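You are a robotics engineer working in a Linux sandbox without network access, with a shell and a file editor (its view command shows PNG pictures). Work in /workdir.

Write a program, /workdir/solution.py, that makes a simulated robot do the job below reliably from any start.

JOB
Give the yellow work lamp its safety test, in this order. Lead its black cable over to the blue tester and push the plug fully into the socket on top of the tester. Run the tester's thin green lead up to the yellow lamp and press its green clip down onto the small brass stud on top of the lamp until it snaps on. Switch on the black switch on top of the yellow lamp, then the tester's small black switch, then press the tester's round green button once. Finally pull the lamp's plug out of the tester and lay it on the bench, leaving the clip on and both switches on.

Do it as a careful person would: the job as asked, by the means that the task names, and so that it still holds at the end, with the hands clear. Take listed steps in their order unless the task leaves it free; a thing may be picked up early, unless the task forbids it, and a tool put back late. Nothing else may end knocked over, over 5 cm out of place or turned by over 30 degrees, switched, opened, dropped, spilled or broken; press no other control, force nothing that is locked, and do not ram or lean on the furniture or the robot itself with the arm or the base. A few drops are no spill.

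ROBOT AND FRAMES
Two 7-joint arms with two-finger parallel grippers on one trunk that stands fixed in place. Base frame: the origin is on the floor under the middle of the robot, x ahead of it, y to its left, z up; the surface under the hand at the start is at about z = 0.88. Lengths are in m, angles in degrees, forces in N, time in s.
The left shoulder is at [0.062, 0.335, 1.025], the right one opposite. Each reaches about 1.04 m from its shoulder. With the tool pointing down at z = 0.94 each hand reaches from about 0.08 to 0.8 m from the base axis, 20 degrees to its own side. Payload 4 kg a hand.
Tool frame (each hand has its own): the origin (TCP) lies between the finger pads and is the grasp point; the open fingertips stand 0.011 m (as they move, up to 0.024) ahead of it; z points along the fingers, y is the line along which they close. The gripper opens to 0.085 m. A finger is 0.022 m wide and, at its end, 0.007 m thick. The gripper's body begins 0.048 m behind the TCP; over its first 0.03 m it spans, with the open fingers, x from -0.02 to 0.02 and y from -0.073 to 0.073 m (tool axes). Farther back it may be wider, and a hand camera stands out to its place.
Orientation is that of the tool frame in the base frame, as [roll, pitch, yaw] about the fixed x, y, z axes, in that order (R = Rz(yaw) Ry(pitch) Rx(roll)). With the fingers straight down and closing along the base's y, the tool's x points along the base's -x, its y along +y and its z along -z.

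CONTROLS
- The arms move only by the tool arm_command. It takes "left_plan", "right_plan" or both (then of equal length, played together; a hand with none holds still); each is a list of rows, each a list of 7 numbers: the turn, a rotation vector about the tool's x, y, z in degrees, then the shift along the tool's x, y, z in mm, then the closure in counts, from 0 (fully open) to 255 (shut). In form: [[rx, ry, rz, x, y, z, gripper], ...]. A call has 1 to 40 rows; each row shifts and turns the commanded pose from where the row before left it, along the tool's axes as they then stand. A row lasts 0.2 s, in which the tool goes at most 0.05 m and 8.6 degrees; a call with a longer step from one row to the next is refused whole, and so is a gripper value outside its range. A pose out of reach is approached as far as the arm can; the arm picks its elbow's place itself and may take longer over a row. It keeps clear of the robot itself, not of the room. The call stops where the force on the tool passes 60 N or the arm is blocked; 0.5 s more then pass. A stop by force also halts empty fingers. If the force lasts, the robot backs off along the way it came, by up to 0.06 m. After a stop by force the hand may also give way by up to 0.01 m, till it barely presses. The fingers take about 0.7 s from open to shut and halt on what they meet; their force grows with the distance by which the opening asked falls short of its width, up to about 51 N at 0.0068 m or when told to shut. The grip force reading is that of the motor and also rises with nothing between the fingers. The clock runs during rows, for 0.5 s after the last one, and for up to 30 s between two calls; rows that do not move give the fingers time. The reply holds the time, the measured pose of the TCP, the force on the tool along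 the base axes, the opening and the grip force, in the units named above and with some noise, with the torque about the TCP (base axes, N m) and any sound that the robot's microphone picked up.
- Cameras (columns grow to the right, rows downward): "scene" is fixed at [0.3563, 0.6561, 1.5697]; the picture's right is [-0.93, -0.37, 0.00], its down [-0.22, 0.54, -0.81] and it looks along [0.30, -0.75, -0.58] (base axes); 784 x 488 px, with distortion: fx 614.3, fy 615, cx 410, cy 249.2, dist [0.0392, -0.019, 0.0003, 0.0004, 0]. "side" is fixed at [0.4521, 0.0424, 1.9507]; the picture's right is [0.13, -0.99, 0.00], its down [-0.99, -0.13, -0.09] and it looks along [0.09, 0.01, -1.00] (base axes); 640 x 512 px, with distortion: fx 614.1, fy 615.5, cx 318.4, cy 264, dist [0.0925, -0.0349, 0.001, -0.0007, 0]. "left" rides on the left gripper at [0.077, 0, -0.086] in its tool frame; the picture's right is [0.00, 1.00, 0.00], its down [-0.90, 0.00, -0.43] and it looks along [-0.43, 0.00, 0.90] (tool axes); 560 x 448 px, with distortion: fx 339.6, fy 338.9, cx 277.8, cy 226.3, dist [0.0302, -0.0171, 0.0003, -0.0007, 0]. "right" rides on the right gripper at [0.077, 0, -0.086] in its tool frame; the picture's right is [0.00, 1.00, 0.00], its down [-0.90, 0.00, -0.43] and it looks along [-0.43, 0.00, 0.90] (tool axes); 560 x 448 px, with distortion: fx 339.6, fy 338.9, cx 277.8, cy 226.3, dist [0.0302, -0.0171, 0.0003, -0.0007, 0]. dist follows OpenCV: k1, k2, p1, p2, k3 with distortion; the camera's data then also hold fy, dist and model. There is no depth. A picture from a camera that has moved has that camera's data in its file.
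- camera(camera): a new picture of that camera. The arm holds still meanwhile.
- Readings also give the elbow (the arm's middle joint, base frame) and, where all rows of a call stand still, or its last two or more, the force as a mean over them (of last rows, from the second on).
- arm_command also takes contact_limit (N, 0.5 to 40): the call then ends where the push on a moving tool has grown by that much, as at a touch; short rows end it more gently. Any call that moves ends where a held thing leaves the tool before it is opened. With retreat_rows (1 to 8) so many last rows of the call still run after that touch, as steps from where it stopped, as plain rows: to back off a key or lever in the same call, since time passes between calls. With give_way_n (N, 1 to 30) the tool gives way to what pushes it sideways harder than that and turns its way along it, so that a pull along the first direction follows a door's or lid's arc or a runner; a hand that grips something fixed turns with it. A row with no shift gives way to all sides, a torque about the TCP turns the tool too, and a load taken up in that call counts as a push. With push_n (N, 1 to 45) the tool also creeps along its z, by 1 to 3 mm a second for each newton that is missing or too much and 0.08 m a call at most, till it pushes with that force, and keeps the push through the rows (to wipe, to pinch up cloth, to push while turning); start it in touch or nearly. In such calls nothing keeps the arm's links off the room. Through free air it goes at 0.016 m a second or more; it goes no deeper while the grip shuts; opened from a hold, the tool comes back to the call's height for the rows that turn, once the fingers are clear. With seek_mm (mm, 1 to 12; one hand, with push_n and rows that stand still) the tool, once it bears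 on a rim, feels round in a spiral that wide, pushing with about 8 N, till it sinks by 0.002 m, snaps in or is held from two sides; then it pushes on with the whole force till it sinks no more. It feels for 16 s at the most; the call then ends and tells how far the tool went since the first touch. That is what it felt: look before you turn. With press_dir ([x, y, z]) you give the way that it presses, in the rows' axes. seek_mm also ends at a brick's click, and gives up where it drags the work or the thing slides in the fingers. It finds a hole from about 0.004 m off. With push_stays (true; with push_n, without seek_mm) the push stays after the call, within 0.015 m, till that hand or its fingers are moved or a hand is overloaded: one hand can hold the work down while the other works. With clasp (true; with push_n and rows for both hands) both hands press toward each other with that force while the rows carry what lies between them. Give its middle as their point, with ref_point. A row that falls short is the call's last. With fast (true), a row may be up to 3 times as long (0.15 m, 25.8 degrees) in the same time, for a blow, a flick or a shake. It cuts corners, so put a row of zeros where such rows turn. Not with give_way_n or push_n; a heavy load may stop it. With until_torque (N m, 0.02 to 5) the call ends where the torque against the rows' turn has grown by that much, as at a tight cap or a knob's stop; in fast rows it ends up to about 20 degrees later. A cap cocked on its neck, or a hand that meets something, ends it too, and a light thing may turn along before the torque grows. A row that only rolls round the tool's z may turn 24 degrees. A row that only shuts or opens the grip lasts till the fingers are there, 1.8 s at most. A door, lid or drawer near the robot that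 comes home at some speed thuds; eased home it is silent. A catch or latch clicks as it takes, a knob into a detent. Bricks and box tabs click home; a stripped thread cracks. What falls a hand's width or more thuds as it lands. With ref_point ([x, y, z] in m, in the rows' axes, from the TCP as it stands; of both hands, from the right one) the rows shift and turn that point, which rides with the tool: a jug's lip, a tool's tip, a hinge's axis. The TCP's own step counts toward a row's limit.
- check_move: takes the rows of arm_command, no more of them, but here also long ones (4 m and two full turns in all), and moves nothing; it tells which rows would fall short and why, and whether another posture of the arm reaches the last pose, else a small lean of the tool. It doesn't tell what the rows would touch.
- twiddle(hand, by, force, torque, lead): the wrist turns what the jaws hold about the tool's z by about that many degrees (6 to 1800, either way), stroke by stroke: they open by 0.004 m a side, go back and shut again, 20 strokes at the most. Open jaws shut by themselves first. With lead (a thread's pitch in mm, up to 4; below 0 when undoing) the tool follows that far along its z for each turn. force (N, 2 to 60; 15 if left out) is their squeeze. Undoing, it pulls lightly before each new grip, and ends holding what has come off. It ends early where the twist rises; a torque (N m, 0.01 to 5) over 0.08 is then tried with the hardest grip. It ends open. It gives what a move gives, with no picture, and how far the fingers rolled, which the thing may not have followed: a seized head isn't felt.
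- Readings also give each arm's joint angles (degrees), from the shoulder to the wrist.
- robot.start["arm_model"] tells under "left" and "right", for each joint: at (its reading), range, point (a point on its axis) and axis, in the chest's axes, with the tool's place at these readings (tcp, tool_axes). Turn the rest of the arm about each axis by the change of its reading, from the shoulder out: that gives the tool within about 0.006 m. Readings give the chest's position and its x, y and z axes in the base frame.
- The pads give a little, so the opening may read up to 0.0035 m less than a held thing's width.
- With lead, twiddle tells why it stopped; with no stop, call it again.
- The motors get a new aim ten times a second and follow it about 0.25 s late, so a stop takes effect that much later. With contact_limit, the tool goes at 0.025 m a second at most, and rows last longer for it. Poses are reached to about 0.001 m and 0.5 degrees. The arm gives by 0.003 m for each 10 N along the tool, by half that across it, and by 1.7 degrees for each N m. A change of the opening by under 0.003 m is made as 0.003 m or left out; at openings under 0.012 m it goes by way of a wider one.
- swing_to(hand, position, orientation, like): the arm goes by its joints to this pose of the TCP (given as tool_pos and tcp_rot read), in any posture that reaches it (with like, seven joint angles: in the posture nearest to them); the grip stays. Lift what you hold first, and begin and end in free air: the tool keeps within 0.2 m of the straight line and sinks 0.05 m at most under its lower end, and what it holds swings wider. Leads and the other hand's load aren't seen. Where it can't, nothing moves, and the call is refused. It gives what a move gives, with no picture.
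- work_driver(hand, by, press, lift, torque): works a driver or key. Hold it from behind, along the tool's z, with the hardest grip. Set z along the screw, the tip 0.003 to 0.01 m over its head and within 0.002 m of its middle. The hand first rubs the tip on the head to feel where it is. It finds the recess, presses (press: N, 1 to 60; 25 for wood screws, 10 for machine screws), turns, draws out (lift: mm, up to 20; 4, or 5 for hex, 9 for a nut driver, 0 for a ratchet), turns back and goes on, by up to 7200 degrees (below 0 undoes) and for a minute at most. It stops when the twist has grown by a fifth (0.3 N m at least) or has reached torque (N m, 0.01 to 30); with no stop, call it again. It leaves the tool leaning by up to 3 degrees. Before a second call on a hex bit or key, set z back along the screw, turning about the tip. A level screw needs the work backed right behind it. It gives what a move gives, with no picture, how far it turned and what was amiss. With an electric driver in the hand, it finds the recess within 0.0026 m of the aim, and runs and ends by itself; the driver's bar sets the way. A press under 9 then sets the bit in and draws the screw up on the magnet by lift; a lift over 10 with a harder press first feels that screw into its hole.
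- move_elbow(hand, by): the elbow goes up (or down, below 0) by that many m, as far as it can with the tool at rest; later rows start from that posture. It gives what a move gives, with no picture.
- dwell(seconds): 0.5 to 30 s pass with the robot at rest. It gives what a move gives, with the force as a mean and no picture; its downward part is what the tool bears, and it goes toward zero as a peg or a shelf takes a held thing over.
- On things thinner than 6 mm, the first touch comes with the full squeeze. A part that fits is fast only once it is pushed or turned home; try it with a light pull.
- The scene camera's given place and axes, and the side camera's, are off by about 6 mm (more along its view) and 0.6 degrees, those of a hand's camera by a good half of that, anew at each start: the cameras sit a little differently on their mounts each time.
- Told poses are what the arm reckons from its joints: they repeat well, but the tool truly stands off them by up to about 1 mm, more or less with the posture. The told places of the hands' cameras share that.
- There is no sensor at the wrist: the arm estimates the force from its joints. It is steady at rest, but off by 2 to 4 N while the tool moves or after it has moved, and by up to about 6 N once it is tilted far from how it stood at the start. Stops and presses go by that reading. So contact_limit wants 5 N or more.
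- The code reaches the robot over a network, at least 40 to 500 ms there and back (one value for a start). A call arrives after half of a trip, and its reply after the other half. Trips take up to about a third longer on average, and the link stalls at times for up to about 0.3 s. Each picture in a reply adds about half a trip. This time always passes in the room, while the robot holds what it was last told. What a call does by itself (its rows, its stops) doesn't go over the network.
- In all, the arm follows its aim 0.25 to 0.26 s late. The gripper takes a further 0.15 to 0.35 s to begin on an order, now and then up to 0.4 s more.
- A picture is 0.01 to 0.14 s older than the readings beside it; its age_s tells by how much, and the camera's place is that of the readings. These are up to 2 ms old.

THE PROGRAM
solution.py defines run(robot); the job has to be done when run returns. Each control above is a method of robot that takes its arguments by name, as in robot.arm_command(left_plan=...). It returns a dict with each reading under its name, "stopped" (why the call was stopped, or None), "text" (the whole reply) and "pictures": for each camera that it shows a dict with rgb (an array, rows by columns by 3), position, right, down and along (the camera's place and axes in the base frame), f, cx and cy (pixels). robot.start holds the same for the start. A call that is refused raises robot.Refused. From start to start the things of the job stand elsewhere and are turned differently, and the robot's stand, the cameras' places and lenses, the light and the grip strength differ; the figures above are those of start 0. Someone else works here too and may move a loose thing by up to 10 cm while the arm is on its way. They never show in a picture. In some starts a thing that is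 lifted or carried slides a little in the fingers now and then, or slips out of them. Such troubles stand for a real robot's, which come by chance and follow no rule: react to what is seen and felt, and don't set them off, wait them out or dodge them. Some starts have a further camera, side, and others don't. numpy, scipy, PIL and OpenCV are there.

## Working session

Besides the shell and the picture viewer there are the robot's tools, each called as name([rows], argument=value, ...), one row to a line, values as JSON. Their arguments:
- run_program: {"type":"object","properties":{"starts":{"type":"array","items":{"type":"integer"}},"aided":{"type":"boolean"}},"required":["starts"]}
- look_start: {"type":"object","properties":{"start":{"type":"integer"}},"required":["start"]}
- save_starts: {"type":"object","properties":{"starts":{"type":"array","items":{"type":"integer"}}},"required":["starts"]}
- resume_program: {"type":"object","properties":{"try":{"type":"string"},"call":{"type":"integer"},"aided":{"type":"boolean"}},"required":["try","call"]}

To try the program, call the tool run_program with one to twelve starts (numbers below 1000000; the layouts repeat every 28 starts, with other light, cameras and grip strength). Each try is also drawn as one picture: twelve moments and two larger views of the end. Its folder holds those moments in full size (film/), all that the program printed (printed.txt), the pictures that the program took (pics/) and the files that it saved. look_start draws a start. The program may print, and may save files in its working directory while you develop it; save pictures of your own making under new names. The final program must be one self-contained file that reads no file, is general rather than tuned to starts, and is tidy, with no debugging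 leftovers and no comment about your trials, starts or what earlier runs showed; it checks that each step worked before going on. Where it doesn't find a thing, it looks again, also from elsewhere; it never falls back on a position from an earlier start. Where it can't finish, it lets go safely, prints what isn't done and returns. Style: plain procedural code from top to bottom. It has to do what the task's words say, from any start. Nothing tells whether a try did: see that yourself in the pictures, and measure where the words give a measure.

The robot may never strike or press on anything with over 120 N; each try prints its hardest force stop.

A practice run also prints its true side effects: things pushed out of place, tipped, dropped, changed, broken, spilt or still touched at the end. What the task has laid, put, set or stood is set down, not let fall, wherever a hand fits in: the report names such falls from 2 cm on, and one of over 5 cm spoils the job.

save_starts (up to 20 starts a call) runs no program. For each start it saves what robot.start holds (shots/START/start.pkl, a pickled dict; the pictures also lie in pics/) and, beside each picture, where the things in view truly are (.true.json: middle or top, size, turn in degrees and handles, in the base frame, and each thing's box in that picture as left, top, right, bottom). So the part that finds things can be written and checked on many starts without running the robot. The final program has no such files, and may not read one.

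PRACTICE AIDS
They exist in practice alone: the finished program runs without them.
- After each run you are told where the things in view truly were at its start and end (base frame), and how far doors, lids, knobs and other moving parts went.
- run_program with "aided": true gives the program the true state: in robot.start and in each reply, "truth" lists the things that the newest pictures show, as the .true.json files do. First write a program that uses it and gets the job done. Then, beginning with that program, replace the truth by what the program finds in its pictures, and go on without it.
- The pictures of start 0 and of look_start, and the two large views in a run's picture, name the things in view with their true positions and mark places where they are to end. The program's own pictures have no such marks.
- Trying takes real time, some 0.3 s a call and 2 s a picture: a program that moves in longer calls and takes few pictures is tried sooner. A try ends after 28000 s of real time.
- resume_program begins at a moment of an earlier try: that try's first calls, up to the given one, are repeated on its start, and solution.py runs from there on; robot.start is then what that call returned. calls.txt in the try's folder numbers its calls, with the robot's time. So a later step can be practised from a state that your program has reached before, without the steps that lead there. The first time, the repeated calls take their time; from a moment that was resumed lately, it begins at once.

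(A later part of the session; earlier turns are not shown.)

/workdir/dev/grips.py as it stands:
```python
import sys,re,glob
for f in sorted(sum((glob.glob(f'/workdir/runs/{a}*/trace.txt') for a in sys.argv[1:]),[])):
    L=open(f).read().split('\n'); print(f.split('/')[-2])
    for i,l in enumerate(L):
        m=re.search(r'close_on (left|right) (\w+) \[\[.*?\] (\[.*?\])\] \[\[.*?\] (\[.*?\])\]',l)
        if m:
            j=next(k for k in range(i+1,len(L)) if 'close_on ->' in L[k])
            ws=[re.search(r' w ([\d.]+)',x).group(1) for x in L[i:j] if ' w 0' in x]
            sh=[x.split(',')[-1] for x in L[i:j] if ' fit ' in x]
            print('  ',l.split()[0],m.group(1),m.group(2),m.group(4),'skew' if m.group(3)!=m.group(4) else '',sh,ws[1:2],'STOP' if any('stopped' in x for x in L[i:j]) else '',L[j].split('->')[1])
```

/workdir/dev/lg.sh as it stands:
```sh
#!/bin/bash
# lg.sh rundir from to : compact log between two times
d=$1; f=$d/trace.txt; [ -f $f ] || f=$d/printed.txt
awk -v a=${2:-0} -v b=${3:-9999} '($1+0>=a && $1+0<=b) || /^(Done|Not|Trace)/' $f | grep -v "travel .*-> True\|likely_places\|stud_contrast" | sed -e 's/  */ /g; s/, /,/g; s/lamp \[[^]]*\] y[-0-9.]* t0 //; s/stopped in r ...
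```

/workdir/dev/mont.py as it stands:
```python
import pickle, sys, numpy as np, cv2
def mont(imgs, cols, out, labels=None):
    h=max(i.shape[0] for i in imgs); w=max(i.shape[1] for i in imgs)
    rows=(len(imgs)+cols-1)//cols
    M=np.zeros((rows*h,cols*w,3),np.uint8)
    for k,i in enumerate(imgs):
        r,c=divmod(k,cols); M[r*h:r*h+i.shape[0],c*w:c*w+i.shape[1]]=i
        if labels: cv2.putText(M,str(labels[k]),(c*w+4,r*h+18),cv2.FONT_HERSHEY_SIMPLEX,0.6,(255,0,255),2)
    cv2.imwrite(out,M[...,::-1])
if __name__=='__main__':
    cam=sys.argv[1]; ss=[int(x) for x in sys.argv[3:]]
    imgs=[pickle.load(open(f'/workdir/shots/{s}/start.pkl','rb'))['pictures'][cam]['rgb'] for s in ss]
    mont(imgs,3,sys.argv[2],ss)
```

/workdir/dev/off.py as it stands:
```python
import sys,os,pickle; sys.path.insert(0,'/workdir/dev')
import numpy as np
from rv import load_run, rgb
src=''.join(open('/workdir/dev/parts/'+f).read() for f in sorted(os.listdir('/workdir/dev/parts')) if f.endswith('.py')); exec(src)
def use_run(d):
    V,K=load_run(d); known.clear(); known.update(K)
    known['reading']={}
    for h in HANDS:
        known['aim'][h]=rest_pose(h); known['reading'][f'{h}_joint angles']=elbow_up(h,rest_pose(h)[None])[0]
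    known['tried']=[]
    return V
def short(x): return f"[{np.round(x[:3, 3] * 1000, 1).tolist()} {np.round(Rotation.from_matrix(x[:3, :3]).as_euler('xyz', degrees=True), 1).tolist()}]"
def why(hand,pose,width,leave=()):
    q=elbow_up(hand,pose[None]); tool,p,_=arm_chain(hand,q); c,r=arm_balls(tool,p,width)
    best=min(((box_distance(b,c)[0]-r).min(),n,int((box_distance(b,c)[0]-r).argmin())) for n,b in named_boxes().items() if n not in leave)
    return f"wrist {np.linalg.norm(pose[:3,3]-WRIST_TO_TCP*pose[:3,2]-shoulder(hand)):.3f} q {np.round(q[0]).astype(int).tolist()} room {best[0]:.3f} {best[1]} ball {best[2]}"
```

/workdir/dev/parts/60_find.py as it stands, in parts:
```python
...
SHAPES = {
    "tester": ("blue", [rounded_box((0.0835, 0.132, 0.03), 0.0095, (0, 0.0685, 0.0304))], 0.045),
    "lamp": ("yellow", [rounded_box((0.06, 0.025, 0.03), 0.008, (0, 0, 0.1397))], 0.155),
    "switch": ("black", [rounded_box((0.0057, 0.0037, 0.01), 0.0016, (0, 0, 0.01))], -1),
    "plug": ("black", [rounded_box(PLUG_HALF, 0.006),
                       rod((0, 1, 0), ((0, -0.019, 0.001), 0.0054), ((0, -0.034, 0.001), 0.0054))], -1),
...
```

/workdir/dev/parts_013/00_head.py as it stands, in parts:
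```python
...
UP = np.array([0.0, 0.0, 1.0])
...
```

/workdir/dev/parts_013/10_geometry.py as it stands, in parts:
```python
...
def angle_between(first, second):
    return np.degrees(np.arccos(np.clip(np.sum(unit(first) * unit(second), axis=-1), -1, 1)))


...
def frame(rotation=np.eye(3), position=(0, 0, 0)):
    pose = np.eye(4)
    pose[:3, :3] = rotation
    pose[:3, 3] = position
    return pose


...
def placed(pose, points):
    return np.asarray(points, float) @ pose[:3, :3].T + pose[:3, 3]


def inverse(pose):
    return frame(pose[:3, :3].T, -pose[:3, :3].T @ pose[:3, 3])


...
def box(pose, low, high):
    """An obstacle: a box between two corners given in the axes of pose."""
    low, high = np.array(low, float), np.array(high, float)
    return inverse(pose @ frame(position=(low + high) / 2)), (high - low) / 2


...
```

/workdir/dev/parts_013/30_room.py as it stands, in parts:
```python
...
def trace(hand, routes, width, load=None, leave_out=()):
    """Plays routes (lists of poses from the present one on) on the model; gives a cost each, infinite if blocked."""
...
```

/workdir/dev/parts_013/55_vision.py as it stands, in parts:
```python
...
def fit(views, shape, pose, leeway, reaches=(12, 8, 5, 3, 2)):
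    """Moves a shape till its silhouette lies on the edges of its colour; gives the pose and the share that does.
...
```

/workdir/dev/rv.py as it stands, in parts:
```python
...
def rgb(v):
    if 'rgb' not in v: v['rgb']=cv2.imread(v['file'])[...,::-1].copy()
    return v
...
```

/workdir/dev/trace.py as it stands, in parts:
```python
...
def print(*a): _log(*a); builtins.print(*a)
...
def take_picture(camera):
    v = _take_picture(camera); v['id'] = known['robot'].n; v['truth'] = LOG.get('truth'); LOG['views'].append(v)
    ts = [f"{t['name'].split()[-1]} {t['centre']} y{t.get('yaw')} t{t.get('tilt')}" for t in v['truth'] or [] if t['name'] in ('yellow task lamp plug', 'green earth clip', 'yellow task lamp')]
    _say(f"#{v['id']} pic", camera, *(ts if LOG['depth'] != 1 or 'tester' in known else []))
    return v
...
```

```bash
cd /workdir; python3 dev/grips.py 016 2>&1 | cut -c1-220 | head -80
```

```text
016_start1
   44.9 left plug [180.0, -50.0, 180.0] skew ['0.891)'] ['0.0468']   False
   72.9 right plug [180.0, -40.0, 180.0] skew ['0.853)'] ['0.046']   False
   108.4 right plug [180.0, -40.0, 180.0] skew ['0.836)'] ['0.0428']   False
   140.6 left plug [180.0, 50.0, 0.0]  ['0.885)'] ['0.04']   True
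   223.1 left clip [-180.0, -10.0, 160.0]  ['0.774)'] ['0.0223']   True
   327.1 right plug [-180.0, -30.0, -90.0]  [] ['0.036']   True
016_start15
   48.4 left plug [180.0, -10.0, 90.0] skew ['0.836)'] ['0.0395']   False
   71.4 left plug [180.0, 10.0, -90.0] skew ['0.897)'] ['0.0416']   False
   90.2 left plug [180.0, -40.0, 0.0] skew ['0.790)'] ['0.0441']   False
   107.3 left plug [180.0, -40.0, 0.0] skew ['0.809)'] ['0.0441']   False
   125.2 left plug [180.0, -40.0, 0.0] skew ['0.810)'] ['0.0'] STOP  False
   142.1 left plug [180.0, -40.0, 0.0]  ['0.908)'] ['0.0399']   True
   210.3 left clip [180.0, -20.0, 40.0]  ['0.713)'] ['0.0224']   True
   278.0 left clip [180.0, -30.0, 40.0]  ['0.794)'] ['0.022']   True
   362.9 right plug [180.0, -20.0, 90.0]  [] ['0.0357']   True
016_start19
   54.6 left plug [-180.0, -30.0, -90.0]  ['0.595)'] ['0.0365']   True
   102.9 left clip [-180.0, -30.0, 120.0]  ['0.824)'] ['0.0223']   True
016_start2
   55.6 right plug [-180.0, -40.0, -90.0]  ['0.619)'] ['0.0359']   True
   116.1 left clip [180.0, -10.0, 20.0]  ['0.798)'] ['0.0225']   True
   192.8 right plug [180.0, -10.0, -90.0]  [] ['0.0359']   True
016_start20
   58.8 right plug [180.0, 40.0, 180.0] skew ['0.716)'] ['0.0']   False
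   90.8 left plug [180.0, -60.0, 0.0] skew ['0.110)'] []   False
   103.9 left plug [180.0, 40.0, 180.0] skew ['0.565)'] ['0.0564']   False
   124.6 left plug [180.0, -40.0, 0.0] skew ['0.353)'] ['0.0568']   False
   145.0 left plug [180.0, -60.0, 0.0] skew ['0.787)'] ['0.0428']   False
   166.9 left plug [180.0, 50.0, 180.0] skew ['0.727)'] ['0.0568']   False
   185.8 left plug [180.0, -50.0, 0.0] skew ['0.648)'] ['0.0']   False
   212.5 right plug [180.0, 40.0, 180.0] skew ['0.826)'] ['0.0424']   False
   238.7 left plug [180.0, -50.0, 0.0] skew ['0.575)'] ['0.0568']   False
016_start3
   58.3 right plug [180.0, -20.0, 90.0]  ['0.903)'] ['0.036']   True
   107.7 left clip [180.0, -10.0, 100.0]  ['0.520)'] ['0.0224']   True
   192.8 right plug [180.0, -10.0, 90.0]  [] ['0.036']   True
016_start4
   54.3 right plug [-180.0, -40.0, -90.0]  ['0.651)'] ['0.04']   False
   92.3 right plug [180.0, -20.0, -90.0] skew ['0.841)'] ['0.0382']   False
   136.8 right plug [180.0, 40.0, 180.0] skew ['0.680)'] ['0.0461']   False
   188.8 right plug [180.0, -40.0, 0.0] skew ['0.583)'] ['0.0461']   False
   235.2 right plug [180.0, 40.0, 180.0] skew ['0.671)'] ['0.0446']   False
   275.7 right plug [180.0, 40.0, 180.0] skew ['0.710)'] ['0.0436'] STOP  False
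   320.6 right plug [180.0, -40.0, 0.0] skew ['0.649)'] ['0.0446']   False
016_start5
   42.9 right plug [180.0, -30.0, 90.0]  ['0.901)'] ['0.036']   True
   92.5 left clip [180.0, -10.0, 80.0]  ['0.671)'] ['0.0224']   True
   169.0 right plug [180.0, -10.0, 90.0]  [] ['0.036']   True
016_start6
   51.8 left plug [180.0, -40.0, 180.0]  ['0.856)'] ['0.0405']   True
   115.2 left clip [180.0, -10.0, 40.0]  ['0.790)'] ['0.0225']   True
   210.1 right plug [-180.0, -30.0, -90.0]  [] ['0.036']   True
016_start7
   47.3 left plug [-180.0, 30.0, -90.0]  ['0.838)'] ['0.036']   True
   182.2 left plug [-180.0, -70.0, 90.0] skew ['0.000)'] []   False
   234.8 right plug [180.0, 40.0, 0.0] skew ['0.231)'] []   False
   273.2 left plug [180.0, -50.0, 90.0] skew ['0.083)'] []   False
   355.4 right plug [180.0, 50.0, 90.0]  ['0.212)'] []   False
   397.5 left plug [-180.0, -70.0, -90.0] skew ['0.246)'] []   False
   434.1 left plug [-180.0, -70.0, 90.0]  ['0.139)'] []   False
   460.8 left plug [180.0, 50.0, 90.0] skew ['0.319)'] ['0.0']   False
016_start8
   52.5 left plug [180.0, -40.0, 180.0] skew ['0.886)'] ['0.0451']   False
   73.4 left plug [180.0, -40.0, 180.0]  ['0.750)'] ['0.0405']   True
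   130.2 left clip [180.0, -10.0, 140.0]  ['0.596)'] ['0.0219']   True
   220.5 right plug [-180.0, -30.0, -90.0]  [] ['0.0365']   True
016_start9
   55.4 left plug [-180.0, -40.0, -90.0]  ['0.788)'] ['0.036']   True
   110.4 left clip [180.0, -10.0, 40.0]  ['0.794)'] ['0.022']   True
   212.7 right plug [-180.0, -30.0, -90.0]  [] ['0.036']   True
```

```bash
cd /workdir; W=170 dev/lg.sh runs/016_start20 20 62 | head -40; echo; W=170 dev/lg.sh runs/016_start4 20 60 | head -40; ls runs/016_start4/pics | head -30
```

```text
 20.4 #6 arm_c LR 12 [450.2,229.6,1190.5] [180,-14.9,80.2] q [3,18,-35,64,25,107,-111] F [0.9,0.8,0.6] w 0.0853 
 20.4 #7 pic left
 20.4 #8 pic right
 23.7 #9 arm_c LR 12 [450.2,199.9,1210.8] [179.9,-10.1,0] q [-17,12,-50,68,15,95,-30] F [1.3,0,0.4] w 0.0853 
 23.7 #10 pic left
 23.7 #11 pic right
 25.9 #12 arm_c LR 6 [500.8,190,1250.4] [-180,-34.8,-30.1] q [-38,-2,-45,80,-15,69,24] F [-0.5,-0.2,1] w 0.0853 
 25.9 #13 pic left
 25.9 #14 pic right
 27.8 #15 arm_c LR 5 [449.9,250.4,1270.9] [179.7,-52,-10] q [-44,-27,-25,103,-39,57,35] F [-0.1,-1.4,0.9] w 0.0853 
 27.8 #16 pic left
 27.8 #17 pic right
 29.6 #18 arm_c LR 4 [420.5,359.9,1270.6] [-179.8,-34.9,-0.1] q [-54,-18,-24,88,-24,78,27] F [0.7,-0.4,-0.1] w 0.0853 
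 29.6 find_lamp (v4,v5,v7..10)
 29.6 fit (v7,v8,v10..8) [[765,10,880] [0,0,120]] (25,16,12..7) -> ([[765.1,6.8,880] [0,0,124.4]],0.820)
 29.6 stud_evidence (v7,v8,v10..8) [[765.1,6.8,880] [-0,-0,-55.6]] -> 0.25420013
 29.6 stud_evidence (v7,v8,v10..8) [[765.1,6.8,880] [0,0,124.4]] -> -0.16
 29.6 find_lamp -> True
 29.6 survey -> None cpu 1.6
 29.6 find_tester
 29.6 fit (v7,v8,v10..8) [[550,-233.5,880] [0,0,0]] -> ([[548.4,-246,880] [0,0,-0.2]],0.694)
 29.6 find_tester -> True
Done: find the tester and the lamp
 29.6 find_loose plug
 35.5 #19 arm_c L 15 [697.8,146.5,990.5] [-179.8,-20.1,-15] q [1,40,-31,67,26,58,-17] F [-0.5,-0.4,0.7] w 0.0853 
 36.8 #20 move_ L 0 [697.6,146.7,990.7] [-179.8,-20.1,-15] q [7,38,-18,67,16,56,-11] F [-0.4,-0.7,0.6] w 0.0853 
 36.8 #21 pic left plug [0.742,0.139,0.898] y-145.0 t70 clip [0.47,0.07,0.897] y-90.0 t0
 40.0 #22 arm_c L 11 [658.7,88,941.1] [180,-60.1,30.1] q [75,56,53,90,31,32,-100] F [-1.9,-1,-0.5] w 0.0853 
 40.0 ELBOW OFF 0.088 predicted [63,49,30,90,57,43,-118]
 42.4 #23 move_ L 0 [659.5,89.1,941.5] [180,-60.1,30.1] q [55,46,15,89,68,51,-124] F [-2,0.1,-1.2] w 0.0853 
 42.4 #24 pic left plug [0.742,0.139,0.898] y-145.0 t70 clip [0.47,0.07,0.897] y-90.0 t0
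 42.4 pose_in (v21,v24) plug [0.74,0.135,0.898] -> ([[735,133.2,900.9] [2.5,73.3,-142.3]],0.772)
 42.4 map_cable left plug (v21,v24)
 42.4 cable_near (v21,v24) [0.735,0.133,0.901] -> arr(571,3)
 42.4 map_cable -> None
 42.4 find_loose -> True cpu 1.7
 42.4 take_hold plug G
 42.4 plan_carry plug G -> ((right,[[-16.8,-8.9,22.2] [177.2,40.4,-156.5]],[[-18.8,0,22.4] [180,40,180]]),(right,[[-18.9,-8.9,20.4] [-148.5,-35.1,-21.8]],[[-18.8,0,22.4] 
 47.5 #25 arm_c L 16 [419.7,359.9,1270.5] [-179.9,-34.9,-0.1] q [48,-22,29,89,21,76,-16] F [0,-0.3,-0.4] w 0.0853 
 47.5 ELBOW OFF 0.033 predicted [36,-20,25,89,14,74,-10]

 21.8 #6 arm_c LR 12 [449.8,229.4,1189.7] [179.8,-15.2,79.9] q [3,18,-34,64,25,107,-111] F [-1,1.8,0.1] w 0.0853 
 21.8 #7 pic left
 21.8 #8 pic right
 25.2 #9 arm_c LR 12 [450.1,199.7,1210.7] [-179.8,-10.1,-0.2] q [-17,12,-52,68,16,96,-30] F [-2.8,2.2,-0.3] w 0.0853 
 25.2 #10 pic left
 25.2 #11 pic right
 27.3 #12 arm_c LR 6 [500,190.1,1250.3] [-179.8,-35,-30.1] q [-40,-2,-47,81,-15,68,24] F [-0.6,1.4,2.1] w 0.0853 
 27.3 #13 pic left
 27.3 #14 pic right
 29.2 #15 arm_c LR 5 [450.2,250.2,1270.2] [179.9,-51.9,-9.9] q [-44,-27,-25,103,-38,57,34] F [-1.8,1.5,-0.1] w 0.0853 
 29.2 #16 pic left
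 29.2 #17 pic right
 30.9 #18 arm_c LR 4 [420.6,359.6,1270.8] [-179.8,-35,-0.3] q [-54,-18,-24,88,-24,77,27] F [-1.9,2.4,0.5] w 0.0853 
 30.9 find_lamp (v4,v5,v7..10)
 30.9 fit (v7,v8,v10..8) [[615,165,880] [0,0,10]] (25,16,12..7) -> ([[615.1,165.9,879.9] [0,-0,6.4]],0.812)
 30.9 stud_evidence (v7,v8,v10..8) [[615.1,165.9,879.9] [-0,0,-173.6]] -> 0.6
 30.9 stud_evidence (v7,v8,v10..8) [[615.1,165.9,879.9] [0,-0,6.4]] -> -0.16
 30.9 find_lamp -> True
 30.9 survey -> None cpu 1.5
 30.9 find_tester
 30.9 fit (v7,v8,v10..8) [[550,-143.5,880] [0,0,0]] -> ([[547.6,-151.2,880] [-0,0,0.1]],0.478)
 30.9 find_tester -> True
Done: find the tester and the lamp
 30.9 find_loose plug
 37.3 #19 arm_c L 16 [711.6,50.2,1003.6] [180,-20.1,0] q [13,51,-42,48,45,75,-44] F [-0.9,1.2,1.1] w 0.0853 
 39.0 #20 move_ L 0 [711.5,50,1003.8] [-180,-20.1,0] q [21,46,-16,49,23,69,-36] F [-2.2,1.5,0.4] w 0.0853 
 39.0 #21 pic left plug [0.752,0.047,0.902] y173.0 t1 clip [0.47,0.17,0.897] y-90.0 t0
 41.3 #22 arm_c L 7 [682.8,8.2,970.2] [179.9,-50.1,30.1] q [52,50,12,65,46,60,-97] F [-2.5,0.4,-0.2] w 0.0853 
 41.3 #23 pic left plug [0.752,0.047,0.902] y173.0 t1 clip [0.47,0.17,0.897] y-90.0 t0
 41.3 pose_in (v21,v23) plug [0.755,0.055,0.911] -> ([[753.6,47.6,911.2] [-1,0,172.7]],0.766)
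 41.3 map_cable left plug (v21,v23)
 41.3 cable_near (v21,v23) [0.754,0.048,0.911] -> arr(1069,3)
 41.3 map_cable -> None
 41.3 find_loose -> True cpu 1.6
 41.3 take_hold plug G
 41.3 plan_carry plug G -> ((right,[[0,10.8,12.9] [-180,-40,-90]],[[0,10.8,12.9] [-180,-40,-90]]),(right,[[0,10.8,12.9] [180,40,90]],[[0,10.8,12.9] [180,40,90]]),(right,[
 46.5 #24 arm_c L 17 [419.9,359.8,1270.2] [180,-35.1,0.1] q [20,-18,17,89,7,73,-2] F [-1.2,0.7,0.1] w 0.0853 
 48.5 #25 swing L 0 [419.9,359.9,1270.4] [-179.9,-35,0.1] q [-7,-16,1,88,-5,73,9] F [-1.7,3.3,0.3] w 0.0853 
 54.3 #26 arm_c R 20 [747.3,0.6,965.6] [-179.9,-41.1,82.7] q [5,61,-20,37,-22,69,75] F [-2.2,2.2,1.9] w 0.0623 
 54.3 close_on right plug [[0,10.8,12.9] [-180,-40,-90]] [[0,10.8,12.9] [-180,-40,-90]]
000_left.json
000_left.png
000_right.json
000_right.png
000_scene.json
000_scene.png
000_side.json
000_side.png
006_scene.json
006_scene.png
007_side.json
007_side.png
009_left.json
009_left.png
010_right.json
010_right.png
013_left.json
013_left.png
014_right.json
014_right.png
016_left.json
016_left.png
017_right.json
017_right.png
019_left.json
019_left.png
020_right.json
020_right.png
026_left.json
026_left.png
```

```bash
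cd /workdir; cat dev/rv.py | head -50; python3 dev/rv.py runs/016_start20 /tmp/a.png 21 24; python3 dev/rv.py runs/016_start4 /tmp/b.png 21 23; python3 -c "
import cv2,numpy as np
a=cv2.imread('/tmp/a.png');b=cv2.imread('/tmp/b.png');print(a.shape,b.shape);cv2.imwrite('/tmp/c.png',np.vstack([a,b]))"
```

```text
"""python3 dev/rv.py RUN out.png id id ...   (ids = #numbers of the trace)"""
import sys,glob,cv2,os,pickle
sys.path.insert(0,'/workdir/dev')
from mont import mont
def rundir(r):
    return r if os.path.isdir(str(r)) else glob.glob(f'/workdir/runs/{int(r):03d}_*')[0]
def load_run(r):
    d=rundir(r); D=pickle.load(open(f'{d}/views.pkl','rb'))
    fs=[f for f in sorted(glob.glob(f'{d}/pics/*.png')) if not os.path.basename(f).startswith('000')]
    fs=fs[len(fs)-len(D['views']):]
    V={}
    for v,f in zip(D['views'],fs):
        assert v['camera'] in f,(v['id'],f)
        v['file']=f; V[v['id']]=v
    return V,D['known']
def rgb(v):
    if 'rgb' not in v: v['rgb']=cv2.imread(v['file'])[...,::-1].copy()
    return v
if __name__=='__main__':
    V,_=load_run(sys.argv[1]); ids=[int(a) for a in sys.argv[3:]] or list(V)
    cols=2 if len(ids)<=4 else 3 if len(ids)<=9 else 4
    mont([rgb(V[i])['rgb'] for i in ids],cols,sys.argv[2],[f"{i} {V[i]['camera']}" for i in ids])
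(448, 1120, 3) (448, 1120, 3)
```

View /tmp/c.png

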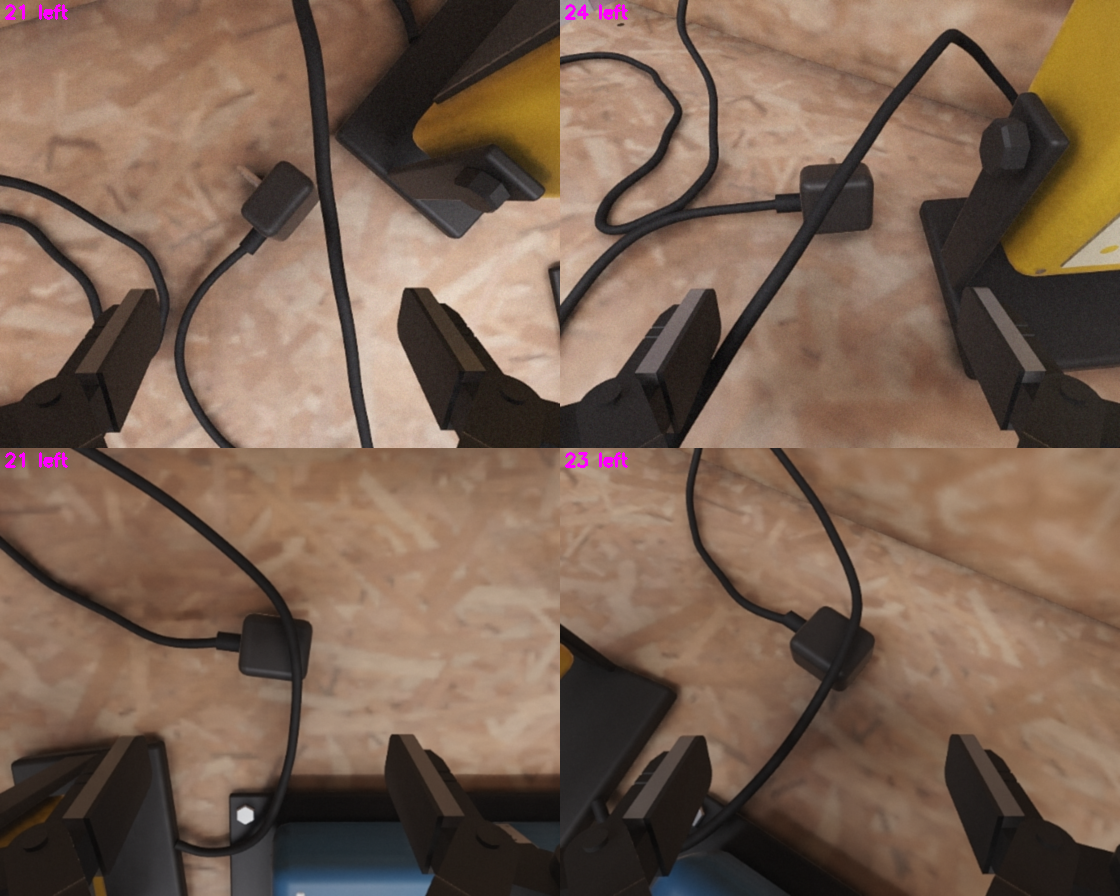

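```bash
cd /workdir; cat > /tmp/ins.py <<'E'
import glob,re,sys
for d in sorted(sum([glob.glob(f'/workdir/runs/{a}_*') for a in sys.argv[1:]],[])):
    L=open(d+'/trace.txt').read().split('\n'); on=False; prev=None
    for i,l in enumerate(L):
        if re.search(r'#\d+ arm_c',l):
            z=float(re.search(r'\[([-\d.]+), ([-\d.]+), ([-\d.]+)\]',l).group(3))
            if on:
                o=re.search(r"\{(.*?)\}",l); F=re.search(r"F \[[-\d.]+, [-\d.]+, ([-\d.]+)\]",l).group(1)
                out.append(f"{(o.group(1) if o else '').replace(chr(39),'').replace('contact_limit','c').replace('push_n','p').replace(' ','')}:{z-z0+24:.1f}/{float(F):.0f}N{'*' if 'snap' in l else ''}{'B' if 'blocked' in l else ''}")
            prev=z
        if 'push_plug_home' in l:
            if '->' in l: on=False; print(d[-11:],' '.join(out[:-2]),l.split('->')[1])
            else: on=True; out=[]; z0=prev
E
python3 /tmp/ins.py 012 013 016
```

```text
Traceback (most recent call last):
  File "/tmp/ins.py", line 3, in <module>
    L=open(d+'/trace.txt').read().split('\n'); on=False; prev=None
      ~~~~^^^^^^^^^^^^^^^^
FileNotFoundError: [Errno 2] No such file or directory: '/workdir/runs/012_start0/trace.txt'
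```

```bash
cd /workdir; python3 /tmp/ins.py 013 016
```

```text
/013_start1   False
/013_start1 c:8:12.3/-2N p:25:7.4/22N p:45:3.1/-1NB p:2:3.1/2N  True
013_start13 c:8:12.1/3N p:25:3.5/21N p:45:-0.6/43N* p:2:-0.5/4N  True
013_start18   False
013_start18 c:8:17.8/-6N p:15,seek_mm:6:10.6/-0N p:25:7.9/22N p:45:2.5/2N*B p:2:2.5/1N  True
013_start19 c:8:11.7/1N p:25:4.8/21N p:45:3.8/44N :0.3/4N*B p:2:0.3/-0N  True
013_start21 c:8:9.9/-1N p:25:2.0/23N p:45:1.8/44N :-2.4/47N* p:2:-2.3/1N  True
013_start23 c:8:15.4/-2N p:25:4.5/21N p:45:-2.1/1N*B p:2:-2.1/1N  True
013_start26 c:8:14.4/2N p:25:6.9/25N p:45:4.8/44N :4.5/52N p:2:4.7/0N  True
013_start27 c:8:17.7/3N p:15,seek_mm:6:8.2/1N p:25:3.8/23N p:45:-1.1/44N* p:2:-0.5/4N  True
/013_start3 c:8:12.9/1N p:25:4.7/23N p:45:1.3/44N :1.2/52N p:2:1.2/1N  True
/013_start8 c:8:12.5/0N p:25:4.8/20N p:45:2.0/1NB p:2:2.0/1N  True
/016_start1 c:8:11.9/-0N p:25:4.3/22N p:45:2.5/2NB p:2:2.5/2N  True
016_start15 c:8:10.8/3N p:25:3.5/22N p:45:1.0/6NB p:2:1.0/2N :4.5/2N  True
016_start19 c:8:12.9/3N p:25:4.5/22N p:45:-1.0/4N*B p:2:-1.0/-0N  True
/016_start2 c:8:17.4/-0N p:15,seek_mm:6:9.2/1N p:25:9.0/23N p:45:-0.5/36N p:2:-0.5/0N*  True
/016_start3 c:8:11.3/-0N p:25:4.1/24N p:45:-0.7/45N* p:2:-0.6/0N  True
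/016_start5 c:8:11.9/-0N p:25:7.2/25N p:45:-1.6/43N* p:2:-1.4/2N  True
/016_start6 c:8:18.1/-0N p:15,seek_mm:6:7.6/-1N p:25:3.7/22N p:45:-3.3/1N*B p:2:-3.2/1N  True
/016_start7 c:8:15.3/2N p:25:15.1/24N p:45:14.6/2NB p:2:15.6/2N  True
/016_start8 c:8:12.6/2N p:25:4.6/20N p:45:0.2/3N*B p:2:0.2/1N  True
/016_start9 c:8:11.0/2N p:25:4.0/22N p:45:-2.2/2N*B p:2:-2.1/-1N  True
```

```bash
cd /workdir; cat > /tmp/h1.py <<'E'
exec(open('/workdir/dev/off.py').read())
import glob,re
def P(s):
    n=[float(x) for x in re.findall(r'-?[\d.]+',s)]
    return frame(Rotation.from_euler('xyz',n[3:],degrees=True).as_matrix(),np.array(n[:3])/1000)
def body_boxes(tool): return [box(tool,(-0.04,-0.06,-0.3),(0.04,0.06,-0.055)),box(tool,(0.0,-0.035,-0.13),(0.105,0.035,-0.08))]
E={}
for d in sorted(glob.glob('/workdir/runs/013_*')+glob.glob('/workdir/runs/016_*')):
    V=use_run(d); L=open(d+'/trace.txt').read().split('\n')
    for l in L:
        m=re.search(r'fit \((v\d+(?:,v\d+)?)\) (\[\[.*?\]\]) \(24,16,10\.\.6\) -> \((\[\[.*?\]\]),([\d.]+)',l)
        if not m: continue
        vs=[rgb(V[int(x[1:])]) for x in m.group(1).split(',')]; prior=P(m.group(2)); old=P(m.group(3)); tool=vs[0]['tool']
        name='clip' if vs[0]['screens'][0][1][0]<1 and any(t['name']=='green earth clip' and math.dist(t['centre'],prior[:3,3])<0.02 for t in vs[0]['truth']) else 'plug'
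        T=[t for t in vs[0]['truth'] if t['name']==('green earth clip' if name=='clip' else 'yellow task lamp plug')]
        if not T: continue
        T=T[0]; c=(0,0,-0.009) if name=='plug' else (0,0,0)
        hold=inverse(tool)@prior; col,parts,fl=SHAPES[name]; shape=(col,[placed(hold,p) for p in parts],-1)
        for v in vs[1:]: v['screens']=v['screens']+body_boxes(tool)
        res={'prior':prior,'old':old}
        sh=[]
        for key,vv,lee in (('own',vs[:1],(0.003,0.0005,0.003,0.5,3,0.5)),('both',vs,(0.003,0.0005,0.003,0.5,3,0.5)),('tight',vs,(0.001,0.0003,0.001,0.3,1,0.3))):
            p,s=fit(vv,shape,tool,lee,(24,16,10,6,3,2)); res[key]=p@hold; sh.append(round(s,2))
        out=''
        for k,p in res.items():
            e=1000*(placed(p,c)-T['centre']); tl=angle_between(p[:3,2],UP)
            E.setdefault((name,len(vs),k),[]).append(np.r_[np.linalg.norm(e[:2]),abs(e[2]),abs(tl-T['tilt'])])
            out+=f" {k} {np.round(e).astype(int).tolist()} t{tl:.0f}".replace(', ',',')
        print(d[-11:].replace('start',''),name,m.group(1),f"t{T['tilt']}",out,sh)
for k,e in sorted(E.items()): e=np.array(e); print(k,len(e),np.round(e.mean(0),1),np.round(e.max(0),1))
E
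python3 /tmp/h1.py | sed 's/np.float64//g' | cut -c1-190
```

```text
(no output)
```

```bash
cd /workdir; grep -h "fit " runs/016_start7/trace.txt | head -12 | cut -c1-220
```

```text
  30.2      fit (v7,v8,v10..8) [[550.0, 275.0, 880.0] [0.0, 0.0, 170.0]] (25,16,12..7) -> ([[550.4, 272.4, 880.0] [-0.0, -0.0, 169.1]],0.913)
  30.2    fit (v7,v8,v10..8) [[550.0, -183.5, 880.0] [0.0, 0.0, 0.0]] -> ([[550.5, -196.0, 880.0] [-0.0, -0.0, 0.2]],0.677)
  47.3      fit (v25) [[822.3, 161.2, 912.3] [0.2, -1.0, -116.5]] (14,8,5..5) -> ([[821.8, 160.7, 911.4] [-0.3, -0.7, -116.2]],0.838)
  70.3    fit (v34,v33) [[551.1, -193.5, 1031.0] [-0.1, 0.1, -89.7]] -> ([[555.1, -193.4, 1028.9] [4.4, -0.2, -90.8]],0.528)
  84.7  fit (v43,v44) [[551.9, -194.1, 1004.9] [1.7, -1.0, -89.2]] (16,10,6..5) -> ([[553.2, -195.8, 999.4] [1.6, -0.7, -88.0]],0.063)
 182.2      fit (v87) [[435.6, 283.1, 972.7] [-83.0, -0.3, -101.5]] (14,8,5..5) -> ([[435.6, 283.1, 972.7] [-83.0, -0.3, -101.5]],0.000)
 234.8      fit (v110) [[435.7, 284.2, 973.0] [-82.5, -7.1, -107.2]] (14,8,5..5) -> ([[435.3, 283.1, 975.2] [-82.8, -8.3, -107.3]],0.231)
 273.2      fit (v128) [[453.4, 8.2, 901.2] [-55.3, 9.9, -84.9]] (14,8,5..5) -> ([[454.6, 5.6, 899.3] [-55.3, 9.7, -85.1]],0.083)
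 355.4      fit (v164) [[455.6, 4.0, 901.1] [116.5, -9.7, -99.1]] (14,8,5..5) -> ([[455.1, 3.8, 900.5] [116.3, -9.9, -98.9]],0.212)
 397.5      fit (v182) [[455.1, 4.1, 901.0] [118.5, -9.1, -99.1]] (14,8,5..5) -> ([[455.9, 5.1, 899.4] [118.7, -9.2, -99.2]],0.246)
 434.1      fit (v198) [[453.6, 8.5, 900.5] [-54.3, 9.8, -86.0]] (14,8,5..5) -> ([[451.8, 7.0, 901.9] [-54.3, 9.4, -86.4]],0.139)
 460.8      fit (v212) [[454.6, 4.2, 901.6] [118.3, -8.0, -98.3]] (14,8,5..5) -> ([[454.9, 2.1, 901.5] [118.3, -7.9, -98.0]],0.319)
```

```bash
cd /workdir; sed -i 's/ \\(24,16,10\\.\\.6\\) -> / -> /' /tmp/h1.py; sed -i "s/    vs=\[rgb/    vs=[rgb/" /tmp/h1.py; python3 - <<'E'
s=open('/tmp/h1.py').read()
s=s.replace("        if not m: continue\n","        if not m or m.group(2).count('880.0'): continue\n")
open('/tmp/h1.py','w').write(s)
E
python3 /tmp/h1.py | sed 's/np.float64//g' | cut -c1-190
```

```text
/013_1 plug v34,v33 t0  prior [-1,-1,1] t0 old [-3,1,8] t8 own [-2,1,10] t1 both [-2,1,9] t4 tight [-1,0,1] t0 [(0.56), (0.47), (0.61)]
/013_1 plug v45,v44 t8  prior [-4,2,8] t0 old [-1,0,1] t6 own [-2,0,1] t3 both [-2,0,1] t3 tight [-3,2,5] t1 [(0.57), (0.58), (0.4)]
/013_1 clip v80 t0  prior [0,0,0] t0 old [2,2,-5] t5 own [2,3,-3] t10 both [2,3,-3] t10 tight [1,0,0] t0 [(0.58), (0.58), (0.61)]
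013_13 plug v34,v33 t1  prior [0,0,-1] t0 old [0,1,1] t1 own [0,1,0] t0 both [0,1,0] t0 tight [0,0,0] t0 [(0.49), (0.49), (0.49)]
013_13 plug v56 t1  prior [60,322,-108] t0 old [59,322,-108] t0 own [76,327,-105] t3 both [76,327,-105] t3 tight [75,327,-105] t3 [(0.26), (0.26), (0.26)]
013_13 clip v58 t0  prior [-1,0,-1] t0 old [-2,0,-4] t5 own [-2,0,-5] t5 both [-2,0,-5] t5 tight [-1,0,-3] t1 [(0.75), (0.75), (0.35)]
013_13 plug v75 t1  prior [59,322,-108] t0 old [59,321,-108] t0 own [52,321,-108] t2 both [52,321,-108] t2 tight [53,320,-108] t1 [0.0, 0.0, 0.0]
013_13 plug v107 t1  prior [2,0,-1] t0 old [1,0,0] t0 own [1,0,0] t0 both [1,0,0] t0 tight [1,0,0] t0 [(0.79), (0.79), (0.79)]
013_18 plug v34,v33 t2  prior [0,1,0] t0 old [-1,2,8] t9 own [-1,0,0] t0 both [-1,2,9] t3 tight [-1,1,1] t0 [(0.56), (0.42), (0.46)]
013_18 plug v45,v44 t9  prior [-2,3,7] t0 old [0,1,5] t15 own [-2,1,0] t3 both [-2,1,1] t6 tight [-2,3,3] t1 [(0.61), (0.48), (0.34)]
013_18 clip v70 t2  prior [1,0,-2] t0 old [-1,0,-2] t2 own [-1,0,-1] t1 both [-1,0,-1] t1 tight [0,0,-1] t0 [(0.67), (0.67), (0.66)]
013_18 plug v109 t1  prior [2,1,-1] t1 old [1,1,1] t1 own [1,1,1] t0 both [1,1,1] t0 tight [1,1,0] t0 [(0.79), (0.79), (0.79)]
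013_19 plug v32 t2  prior [1,-1,2] t0 old [0,0,2] t3 own [0,-1,2] t1 both [0,-1,2] t1 tight [0,-1,2] t0 [(0.36), (0.36), (0.34)]
013_21 plug v30 t1  prior [-1,2,1] t0 old [0,-1,0] t1 own [0,-1,0] t0 both [0,-1,0] t0 tight [0,-1,0] t0 [(0.79), (0.79), (0.79)]
013_21 plug v58 t1  prior [-142,534,-108] t0 old [-135,511,-108] t0 own [-146,544,-110] t2 both [-146,544,-110] t2 tight [-145,544,-109] t2 [0.0, 0.0, 0.0]
013_21 plug v60 t1  prior [-135,512,-108] t0 old [-135,512,-108] t0 own [-127,493,-105] t4 both [-127,493,-105] t4 tight [-129,494,-105] t4 [(0.31), (0.31), (0.23)]
013_21 clip v62 t2  prior [-1,0,0] t0 old [0,1,-2] t1 own [0,1,-2] t0 both [0,1,-2] t0 tight [0,0,-1] t0 [(0.59), (0.59), (0.54)]
013_21 plug v74 t1  prior [-135,512,-108] t0 old [-133,511,-108] t0 own [-159,517,-107] t5 both [-159,517,-107] t5 tight [-155,514,-107] t4 [0.0, 0.0, 0.0]
013_21 plug v105 t1  prior [0,0,-1] t0 old [0,0,-1] t1 own [0,0,-1] t0 both [0,0,-1] t0 tight [0,0,-1] t0 [(0.82), (0.82), (0.82)]
013_23 plug v66,v65 t2  prior [-1,1,0] t0 old [-1,1,0] t2 own [-1,1,0] t2 both [-1,1,0] t2 tight [-2,1,-1] t0 [(0.86), (0.86), (0.84)]
013_23 clip v90 t1  prior [0,-1,0] t0 old [-1,0,-1] t1 own [-1,0,0] t0 both [-1,0,0] t0 tight [-1,0,0] t0 [(0.93), (0.93), (0.92)]
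013_23 plug v133 t1  prior [1,0,0] t1 old [1,1,1] t2 own [1,1,1] t1 both [1,1,1] t1 tight [0,1,1] t1 [(0.83), (0.83), (0.82)]
013_26 plug v34 t5  prior [0,1,-3] t0 old [0,1,-1] t6 own [0,1,-1] t5 both [0,1,-1] t5 tight [0,0,-1] t1 [(0.77), (0.77), (0.66)]
013_26 plug v65 t0  prior [-23,410,-108] t0 old [-23,409,-108] t0 own [-27,409,-109] t1 both [-27,409,-109] t1 tight [-26,412,-108] t1 [(0.14), (0.14), 0.0]
013_26 clip v67 t1  prior [-3,-2,-2] t0 old [-2,-1,-4] t1 own [-2,-1,-3] t0 both [-2,-1,-3] t0 tight [-2,-1,-2] t0 [(0.77), (0.77), (0.75)]
013_26 plug v108 t0  prior [0,1,-1] t0 old [1,1,-2] t1 own [1,1,-2] t1 both [1,1,-2] t1 tight [1,1,-1] t0 [(0.83), (0.83), (0.82)]
013_27 plug v36,v35 t0  prior [1,0,-2] t0 old [0,0,1] t2 own [1,0,0] t0 both [0,0,1] t1 tight [1,0,0] t1 [(0.79), (0.67), (0.65)]
013_27 plug v60 t0  prior [-102,412,-109] t0 old [-102,412,-109] t0 own [-109,413,-110] t1 both [-109,413,-110] t1 tight [-93,415,-108] t2 [0.0, 0.0, (0.19)]
013_27 clip v62 t1  prior [0,-2,-1] t0 old [1,-1,-2] t1 own [0,-1,-2] t1 both [0,-1,-2] t1 tight [0,-1,-1] t0 [(0.82), (0.82), (0.79)]
013_27 plug v74 t0  prior [-102,412,-109] t0 old [-102,413,-109] t0 own [-102,412,-109] t0 both [-102,412,-109] t0 tight [-102,412,-109] t0 [0.0, 0.0, 0.0]
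013_27 plug v105 t0  prior [-1,0,-2] t0 old [-1,0,-2] t0 own [-1,0,-2] t0 both [-1,0,-2] t0 tight [-1,0,-2] t0 [(0.8), (0.8), (0.8)]
/013_3 plug v36,v35 t3  prior [-1,1,-1] t0 old [0,1,1] t3 own [0,2,1] t0 both [0,1,1] t0 tight [0,1,1] t1 [(0.62), (0.62), (0.59)]
/013_8 plug v33,v32 t2  prior [0,0,-1] t0 old [-1,0,1] t2 own [0,0,1] t1 both [0,0,1] t1 tight [0,0,1] t0 [(0.84), (0.78), (0.77)]
/013_8 plug v65 t0  prior [-111,475,-108] t0 old [-104,445,-108] t0 own [-114,475,-109] t1 both [-114,475,-109] t1 tight [-114,474,-108] t0 [(0.16), (0.16), (0.12)]
/013_8 clip v69 t1  prior [1,0,0] t0 old [0,0,0] t0 own [0,0,0] t0 both [0,0,0] t0 tight [0,0,0] t0 [(0.59), (0.59), (0.59)]
/016_1 plug v70,v69 t1  prior [-1,-1,0] t1 old [-1,-1,1] t2 own [-1,-3,0] t1 both [-1,-1,1] t1 tight [-1,-1,1] t0 [(0.73), (0.59), (0.57)]
/016_1 clip v110 t1  prior [0,-1,-1] t0 old [1,-1,0] t0 own [1,-1,0] t0 both [1,-1,0] t0 tight [1,-2,0] t0 [(0.87), (0.87), (0.85)]
/016_1 plug v127 t0  prior [-98,584,-108] t0 old [-98,585,-108] t0 own [-98,591,-109] t1 both [-98,591,-109] t1 tight [-98,591,-109] t1 [(0.13), (0.13), (0.19)]
/016_1 plug v129 t0  prior [-98,585,-108] t0 old [-99,584,-108] t0 own [-98,585,-108] t0 both [-98,585,-108] t0 tight [-98,585,-108] t0 [0.0, 0.0, 0.0]
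/016_1 plug v165 t0  prior [-2,0,1] t0 old [-1,0,0] t1 own [-1,0,0] t0 both [-1,0,0] t0 tight [-1,0,0] t0 [(0.83), (0.83), (0.84)]
/016_1 plug v181 t35  prior [-289,448,-33] t0 old [-289,447,-33] t0 own [-295,450,-34] t1 both [-295,450,-34] t1 tight [-294,449,-34] t1 [(0.26), (0.26), (0.24)]
016_15 plug v85,v84 t3  prior [-1,-1,1] t0 old [-1,-1,1] t2 own [-1,-1,0] t2 both [-1,-1,1] t2 tight [-1,-1,1] t0 [(0.76), (0.67), (0.67)]
016_15 clip v157 t1  prior [0,-1,-1] t0 old [-1,0,-5] t1 own [-2,0,-6] t5 both [-2,0,-6] t5 tight [-1,-1,-2] t1 [(0.85), (0.85), (0.44)]
016_15 plug v170 t0  prior [163,257,-108] t0 old [165,256,-108] t0 own [163,257,-108] t0 both [163,257,-108] t0 tight [163,257,-108] t0 [0.0, 0.0, 0.0]
016_15 plug v202 t1  prior [-2,-1,4] t0 old [-1,-1,1] t1 own [-1,-1,1] t1 both [-1,-1,1] t1 tight [-1,-1,1] t0 [(0.72), (0.72), (0.68)]
016_19 plug v34,v33 t2  prior [-1,0,1] t0 old [0,0,1] t2 own [0,0,1] t1 both [0,0,1] t1 tight [0,0,1] t0 [(0.29), (0.3), (0.3)]
016_19 plug v55 t0  prior [197,298,-108] t0 old [206,285,-108] t0 own [189,302,-109] t2 both [189,302,-109] t2 tight [193,300,-109] t1 [0.0, 0.0, 0.0]
016_19 clip v59 t0  prior [2,1,1] t0 old [-2,0,-3] t7 own [0,0,0] t1 both [0,0,0] t1 tight [0,0,1] t1 [(0.4), (0.4), (0.41)]
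/016_2 plug v34,v33 t0  prior [-1,0,0] t0 old [-1,0,1] t3 own [-1,-1,1] t1 both [-1,-1,0] t2 tight [-1,0,0] t0 [(0.58), (0.49), (0.48)]
/016_2 plug v62 t1  prior [-1,450,-109] t0 old [-1,450,-109] t0 own [0,431,-106] t4 both [0,431,-106] t4 tight [1,433,-106] t3 [(0.32), (0.32), (0.18)]
/016_2 clip v64 t0  prior [1,0,-2] t0 old [-1,2,-3] t3 own [0,1,-2] t1 both [0,1,-2] t1 tight [0,1,-1] t1 [(0.78), (0.78), (0.77)]
/016_2 plug v75 t1  prior [-1,450,-109] t0 old [-1,450,-109] t0 own [-11,450,-108] t2 both [-11,450,-108] t2 tight [-9,453,-109] t2 [(0.1), (0.1), 0.0]
/016_2 plug v111 t4  prior [0,1,1] t0 old [0,0,0] t1 own [0,0,0] t1 both [0,0,0] t1 tight [0,0,0] t0 [(0.79), (0.79), (0.8)]
/016_2 plug v128 t7  prior [-156,278,-31] t0 old [-156,278,-31] t0 own [-161,284,-32] t1 both [-161,284,-32] t1 tight [-163,279,-32] t1 [(0.24), (0.24), (0.12)]
/016_3 plug v36,v35 t1  prior [0,0,0] t0 old [0,1,1] t1 own [0,1,1] t1 both [0,1,1] t1 tight [0,1,1] t0 [(0.8), (0.75), (0.73)]
/016_3 plug v59 t0  prior [47,472,-108] t0 old [48,472,-108] t0 own [62,478,-106] t3 both [62,478,-106] t3 tight [62,473,-105] t3 [(0.24), (0.24), (0.08)]
/016_3 clip v61 t1  prior [0,1,-1] t0 old [-1,0,-1] t2 own [-1,0,-1] t1 both [-1,0,-1] t1 tight [-1,0,0] t0 [(0.81), (0.81), (0.8)]
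/016_3 plug v73 t1  prior [48,472,-108] t0 old [48,471,-108] t0 own [39,476,-108] t2 both [39,476,-108] t2 tight [41,468,-108] t2 [0.0, 0.0, 0.0]
/016_3 plug v110 t1  prior [-1,1,1] t0 old [1,1,0] t1 own [0,1,0] t1 both [0,1,0] t1 tight [0,1,0] t1 [(0.82), (0.82), (0.81)]
/016_3 plug v126 t63  prior [-124,327,-29] t0 old [-123,328,-29] t0 own [-129,330,-30] t1 both [-129,330,-30] t1 tight [-128,329,-29] t1 [(0.24), (0.24), (0.21)]
/016_5 plug v33,v32 t6  prior [-1,0,0] t0 old [0,-1,0] t3 own [0,-1,1] t4 both [-1,-1,0] t2 tight [-1,-1,0] t1 [(0.72), (0.74), (0.71)]
/016_5 clip v57 t0  prior [0,-2,-1] t0 old [-1,-1,-1] t2 own [0,-1,-1] t1 both [0,-1,-1] t1 tight [0,-1,-1] t1 [(0.73), (0.73), (0.7)]
/016_5 plug v69 t0  prior [-116,576,-108] t0 old [-116,576,-108] t0 own [-116,576,-108] t0 both [-116,576,-108] t0 tight [-116,576,-108] t0 [0.0, 0.0, 0.0]
/016_5 plug v104 t0  prior [0,0,2] t0 old [1,-1,1] t1 own [1,-1,1] t1 both [1,-1,1] t1 tight [1,-1,1] t0 [(0.79), (0.79), (0.78)]
/016_5 plug v122 t28  prior [-272,468,-29] t0 old [-273,468,-29] t0 own [-264,471,-28] t2 both [-264,471,-28] t2 tight [-270,468,-29] t0 [(0.26), (0.26), 0.0]
/016_6 plug v33,v32 t2  prior [1,1,0] t0 old [0,0,0] t6 own [0,1,1] t0 both [0,1,0] t2 tight [0,1,0] t0 [(0.82), (0.63), (0.64)]
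/016_6 plug v57 t0  prior [-157,552,-108] t0 old [-156,551,-108] t0 own [-168,565,-110] t3 both [-168,565,-110] t3 tight [-168,564,-110] t3 [(0.32), (0.32), (0.3)]
/016_6 clip v59 t2  prior [1,0,2] t0 old [0,0,1] t1 own [0,0,2] t1 both [0,0,2] t1 tight [0,0,2] t0 [(0.89), (0.89), (0.87)]
/016_6 plug v73 t0  prior [-156,551,-108] t0 old [-156,551,-108] t0 own [-156,551,-108] t0 both [-156,551,-108] t0 tight [-156,551,-108] t0 [0.0, 0.0, 0.0]
/016_6 plug v108 t0  prior [-1,0,1] t0 old [0,-1,0] t0 own [0,-1,0] t0 both [0,-1,0] t0 tight [0,-1,0] t0 [(0.83), (0.83), (0.83)]
/016_6 plug v123 t22  prior [-350,440,-30] t0 old [-350,441,-30] t0 own [-355,436,-30] t1 both [-355,436,-30] t1 tight [-356,439,-31] t1 [(0.25), (0.25), (0.13)]
/016_7 plug v34,v33 t0  prior [0,1,0] t0 old [5,1,-2] t4 own [-1,0,1] t2 both [-1,0,1] t2 tight [0,0,0] t1 [(0.67), (0.67), (0.64)]
/016_8 plug v45,v44 t5  prior [0,1,0] t0 old [-1,0,2] t4 own [0,0,1] t4 both [0,0,2] t3 tight [0,0,2] t1 [(0.8), (0.69), (0.63)]
/016_8 plug v69 t1  prior [-111,475,-109] t0 old [-85,472,-109] t0 own [-100,495,-104] t5 both [-100,495,-104] t5 tight [-116,476,-109] t1 [0.0, 0.0, 0.0]
/016_8 clip v73 t0  prior [0,1,0] t1 old [0,0,0] t1 own [0,0,0] t1 both [0,0,0] t1 tight [0,1,0] t1 [(0.8), (0.8), (0.75)]
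/016_8 plug v120 t1  prior [-2,0,0] t0 old [0,1,-1] t1 own [0,1,-1] t1 both [0,1,-1] t1 tight [0,1,-1] t0 [(0.75), (0.75), (0.72)]
/016_9 plug v32,v31 t0  prior [-2,0,5] t0 old [0,0,0] t1 own [0,0,0] t1 both [0,0,0] t1 tight [0,0,1] t1 [(0.8), (0.68), (0.63)]
/016_9 plug v55 t0  prior [-147,545,-108] t0 old [-133,533,-108] t0 own [-155,550,-109] t2 both [-155,550,-109] t2 tight [-154,551,-109] t2 [0.0, 0.0, 0.0]
/016_9 clip v59 t0  prior [1,0,1] t0 old [0,1,0] t1 own [0,0,1] t1 both [0,0,1] t1 tight [0,0,1] t1 [(0.79), (0.79), (0.77)]
/016_9 plug v106 t0  prior [-1,0,2] t0 old [0,0,1] t0 own [0,0,1] t0 both [0,0,1] t0 tight [0,0,1] t0 [(0.84), (0.84), (0.83)]
/016_9 plug v121 t27  prior [-344,394,-29] t0 old [-344,393,-29] t0 own [-334,396,-27] t2 both [-334,396,-27] t2 tight [-334,396,-28] t2 [(0.25), (0.25), (0.21)]
('clip', 1, 'both') 17 [1.2 1.7 1.9] [ 3.5  5.7 10. ]
('clip', 1, 'old') 17 [1.3 2.1 1.8] [2.9 5.4 6.6]
('clip', 1, 'own') 17 [1.2 1.7 1.9] [ 3.5  5.7 10. ]
('clip', 1, 'prior') 17 [1.2 0.9 0.8] [3.2 1.9 1.9]
('clip', 1, 'tight') 17 [0.9 1.  0.9] [2.  2.7 1.9]
('plug', 1, 'both') 45 [297.8  57.1   4.8] [599.6 109.8  62. ]
('plug', 1, 'old') 45 [294.5  57.3   4.5] [593.1 109.2  63. ]
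('plug', 1, 'own') 45 [297.8  57.1   4.8] [599.6 109.8  62. ]
('plug', 1, 'prior') 45 [296.5  57.5   4.6] [593.1 109.2  63. ]
('plug', 1, 'tight') 45 [297.1  57.2   4.8] [599.1 110.   62.2]
('plug', 2, 'both') 19 [1.1 1.6 1.7] [2.4 8.7 4.6]
('plug', 2, 'old') 19 [1.3 1.8 2.3] [4.8 8.3 8. ]
('plug', 2, 'own') 19 [1.2 1.1 1.6] [2.9 9.9 6.1]
('plug', 2, 'prior') 19 [1.4 1.5 2.4] [3.9 8.3 8.9]
('plug', 2, 'tight') 19 [1.1 1.  2.3] [3.8 4.9 8.1]
```

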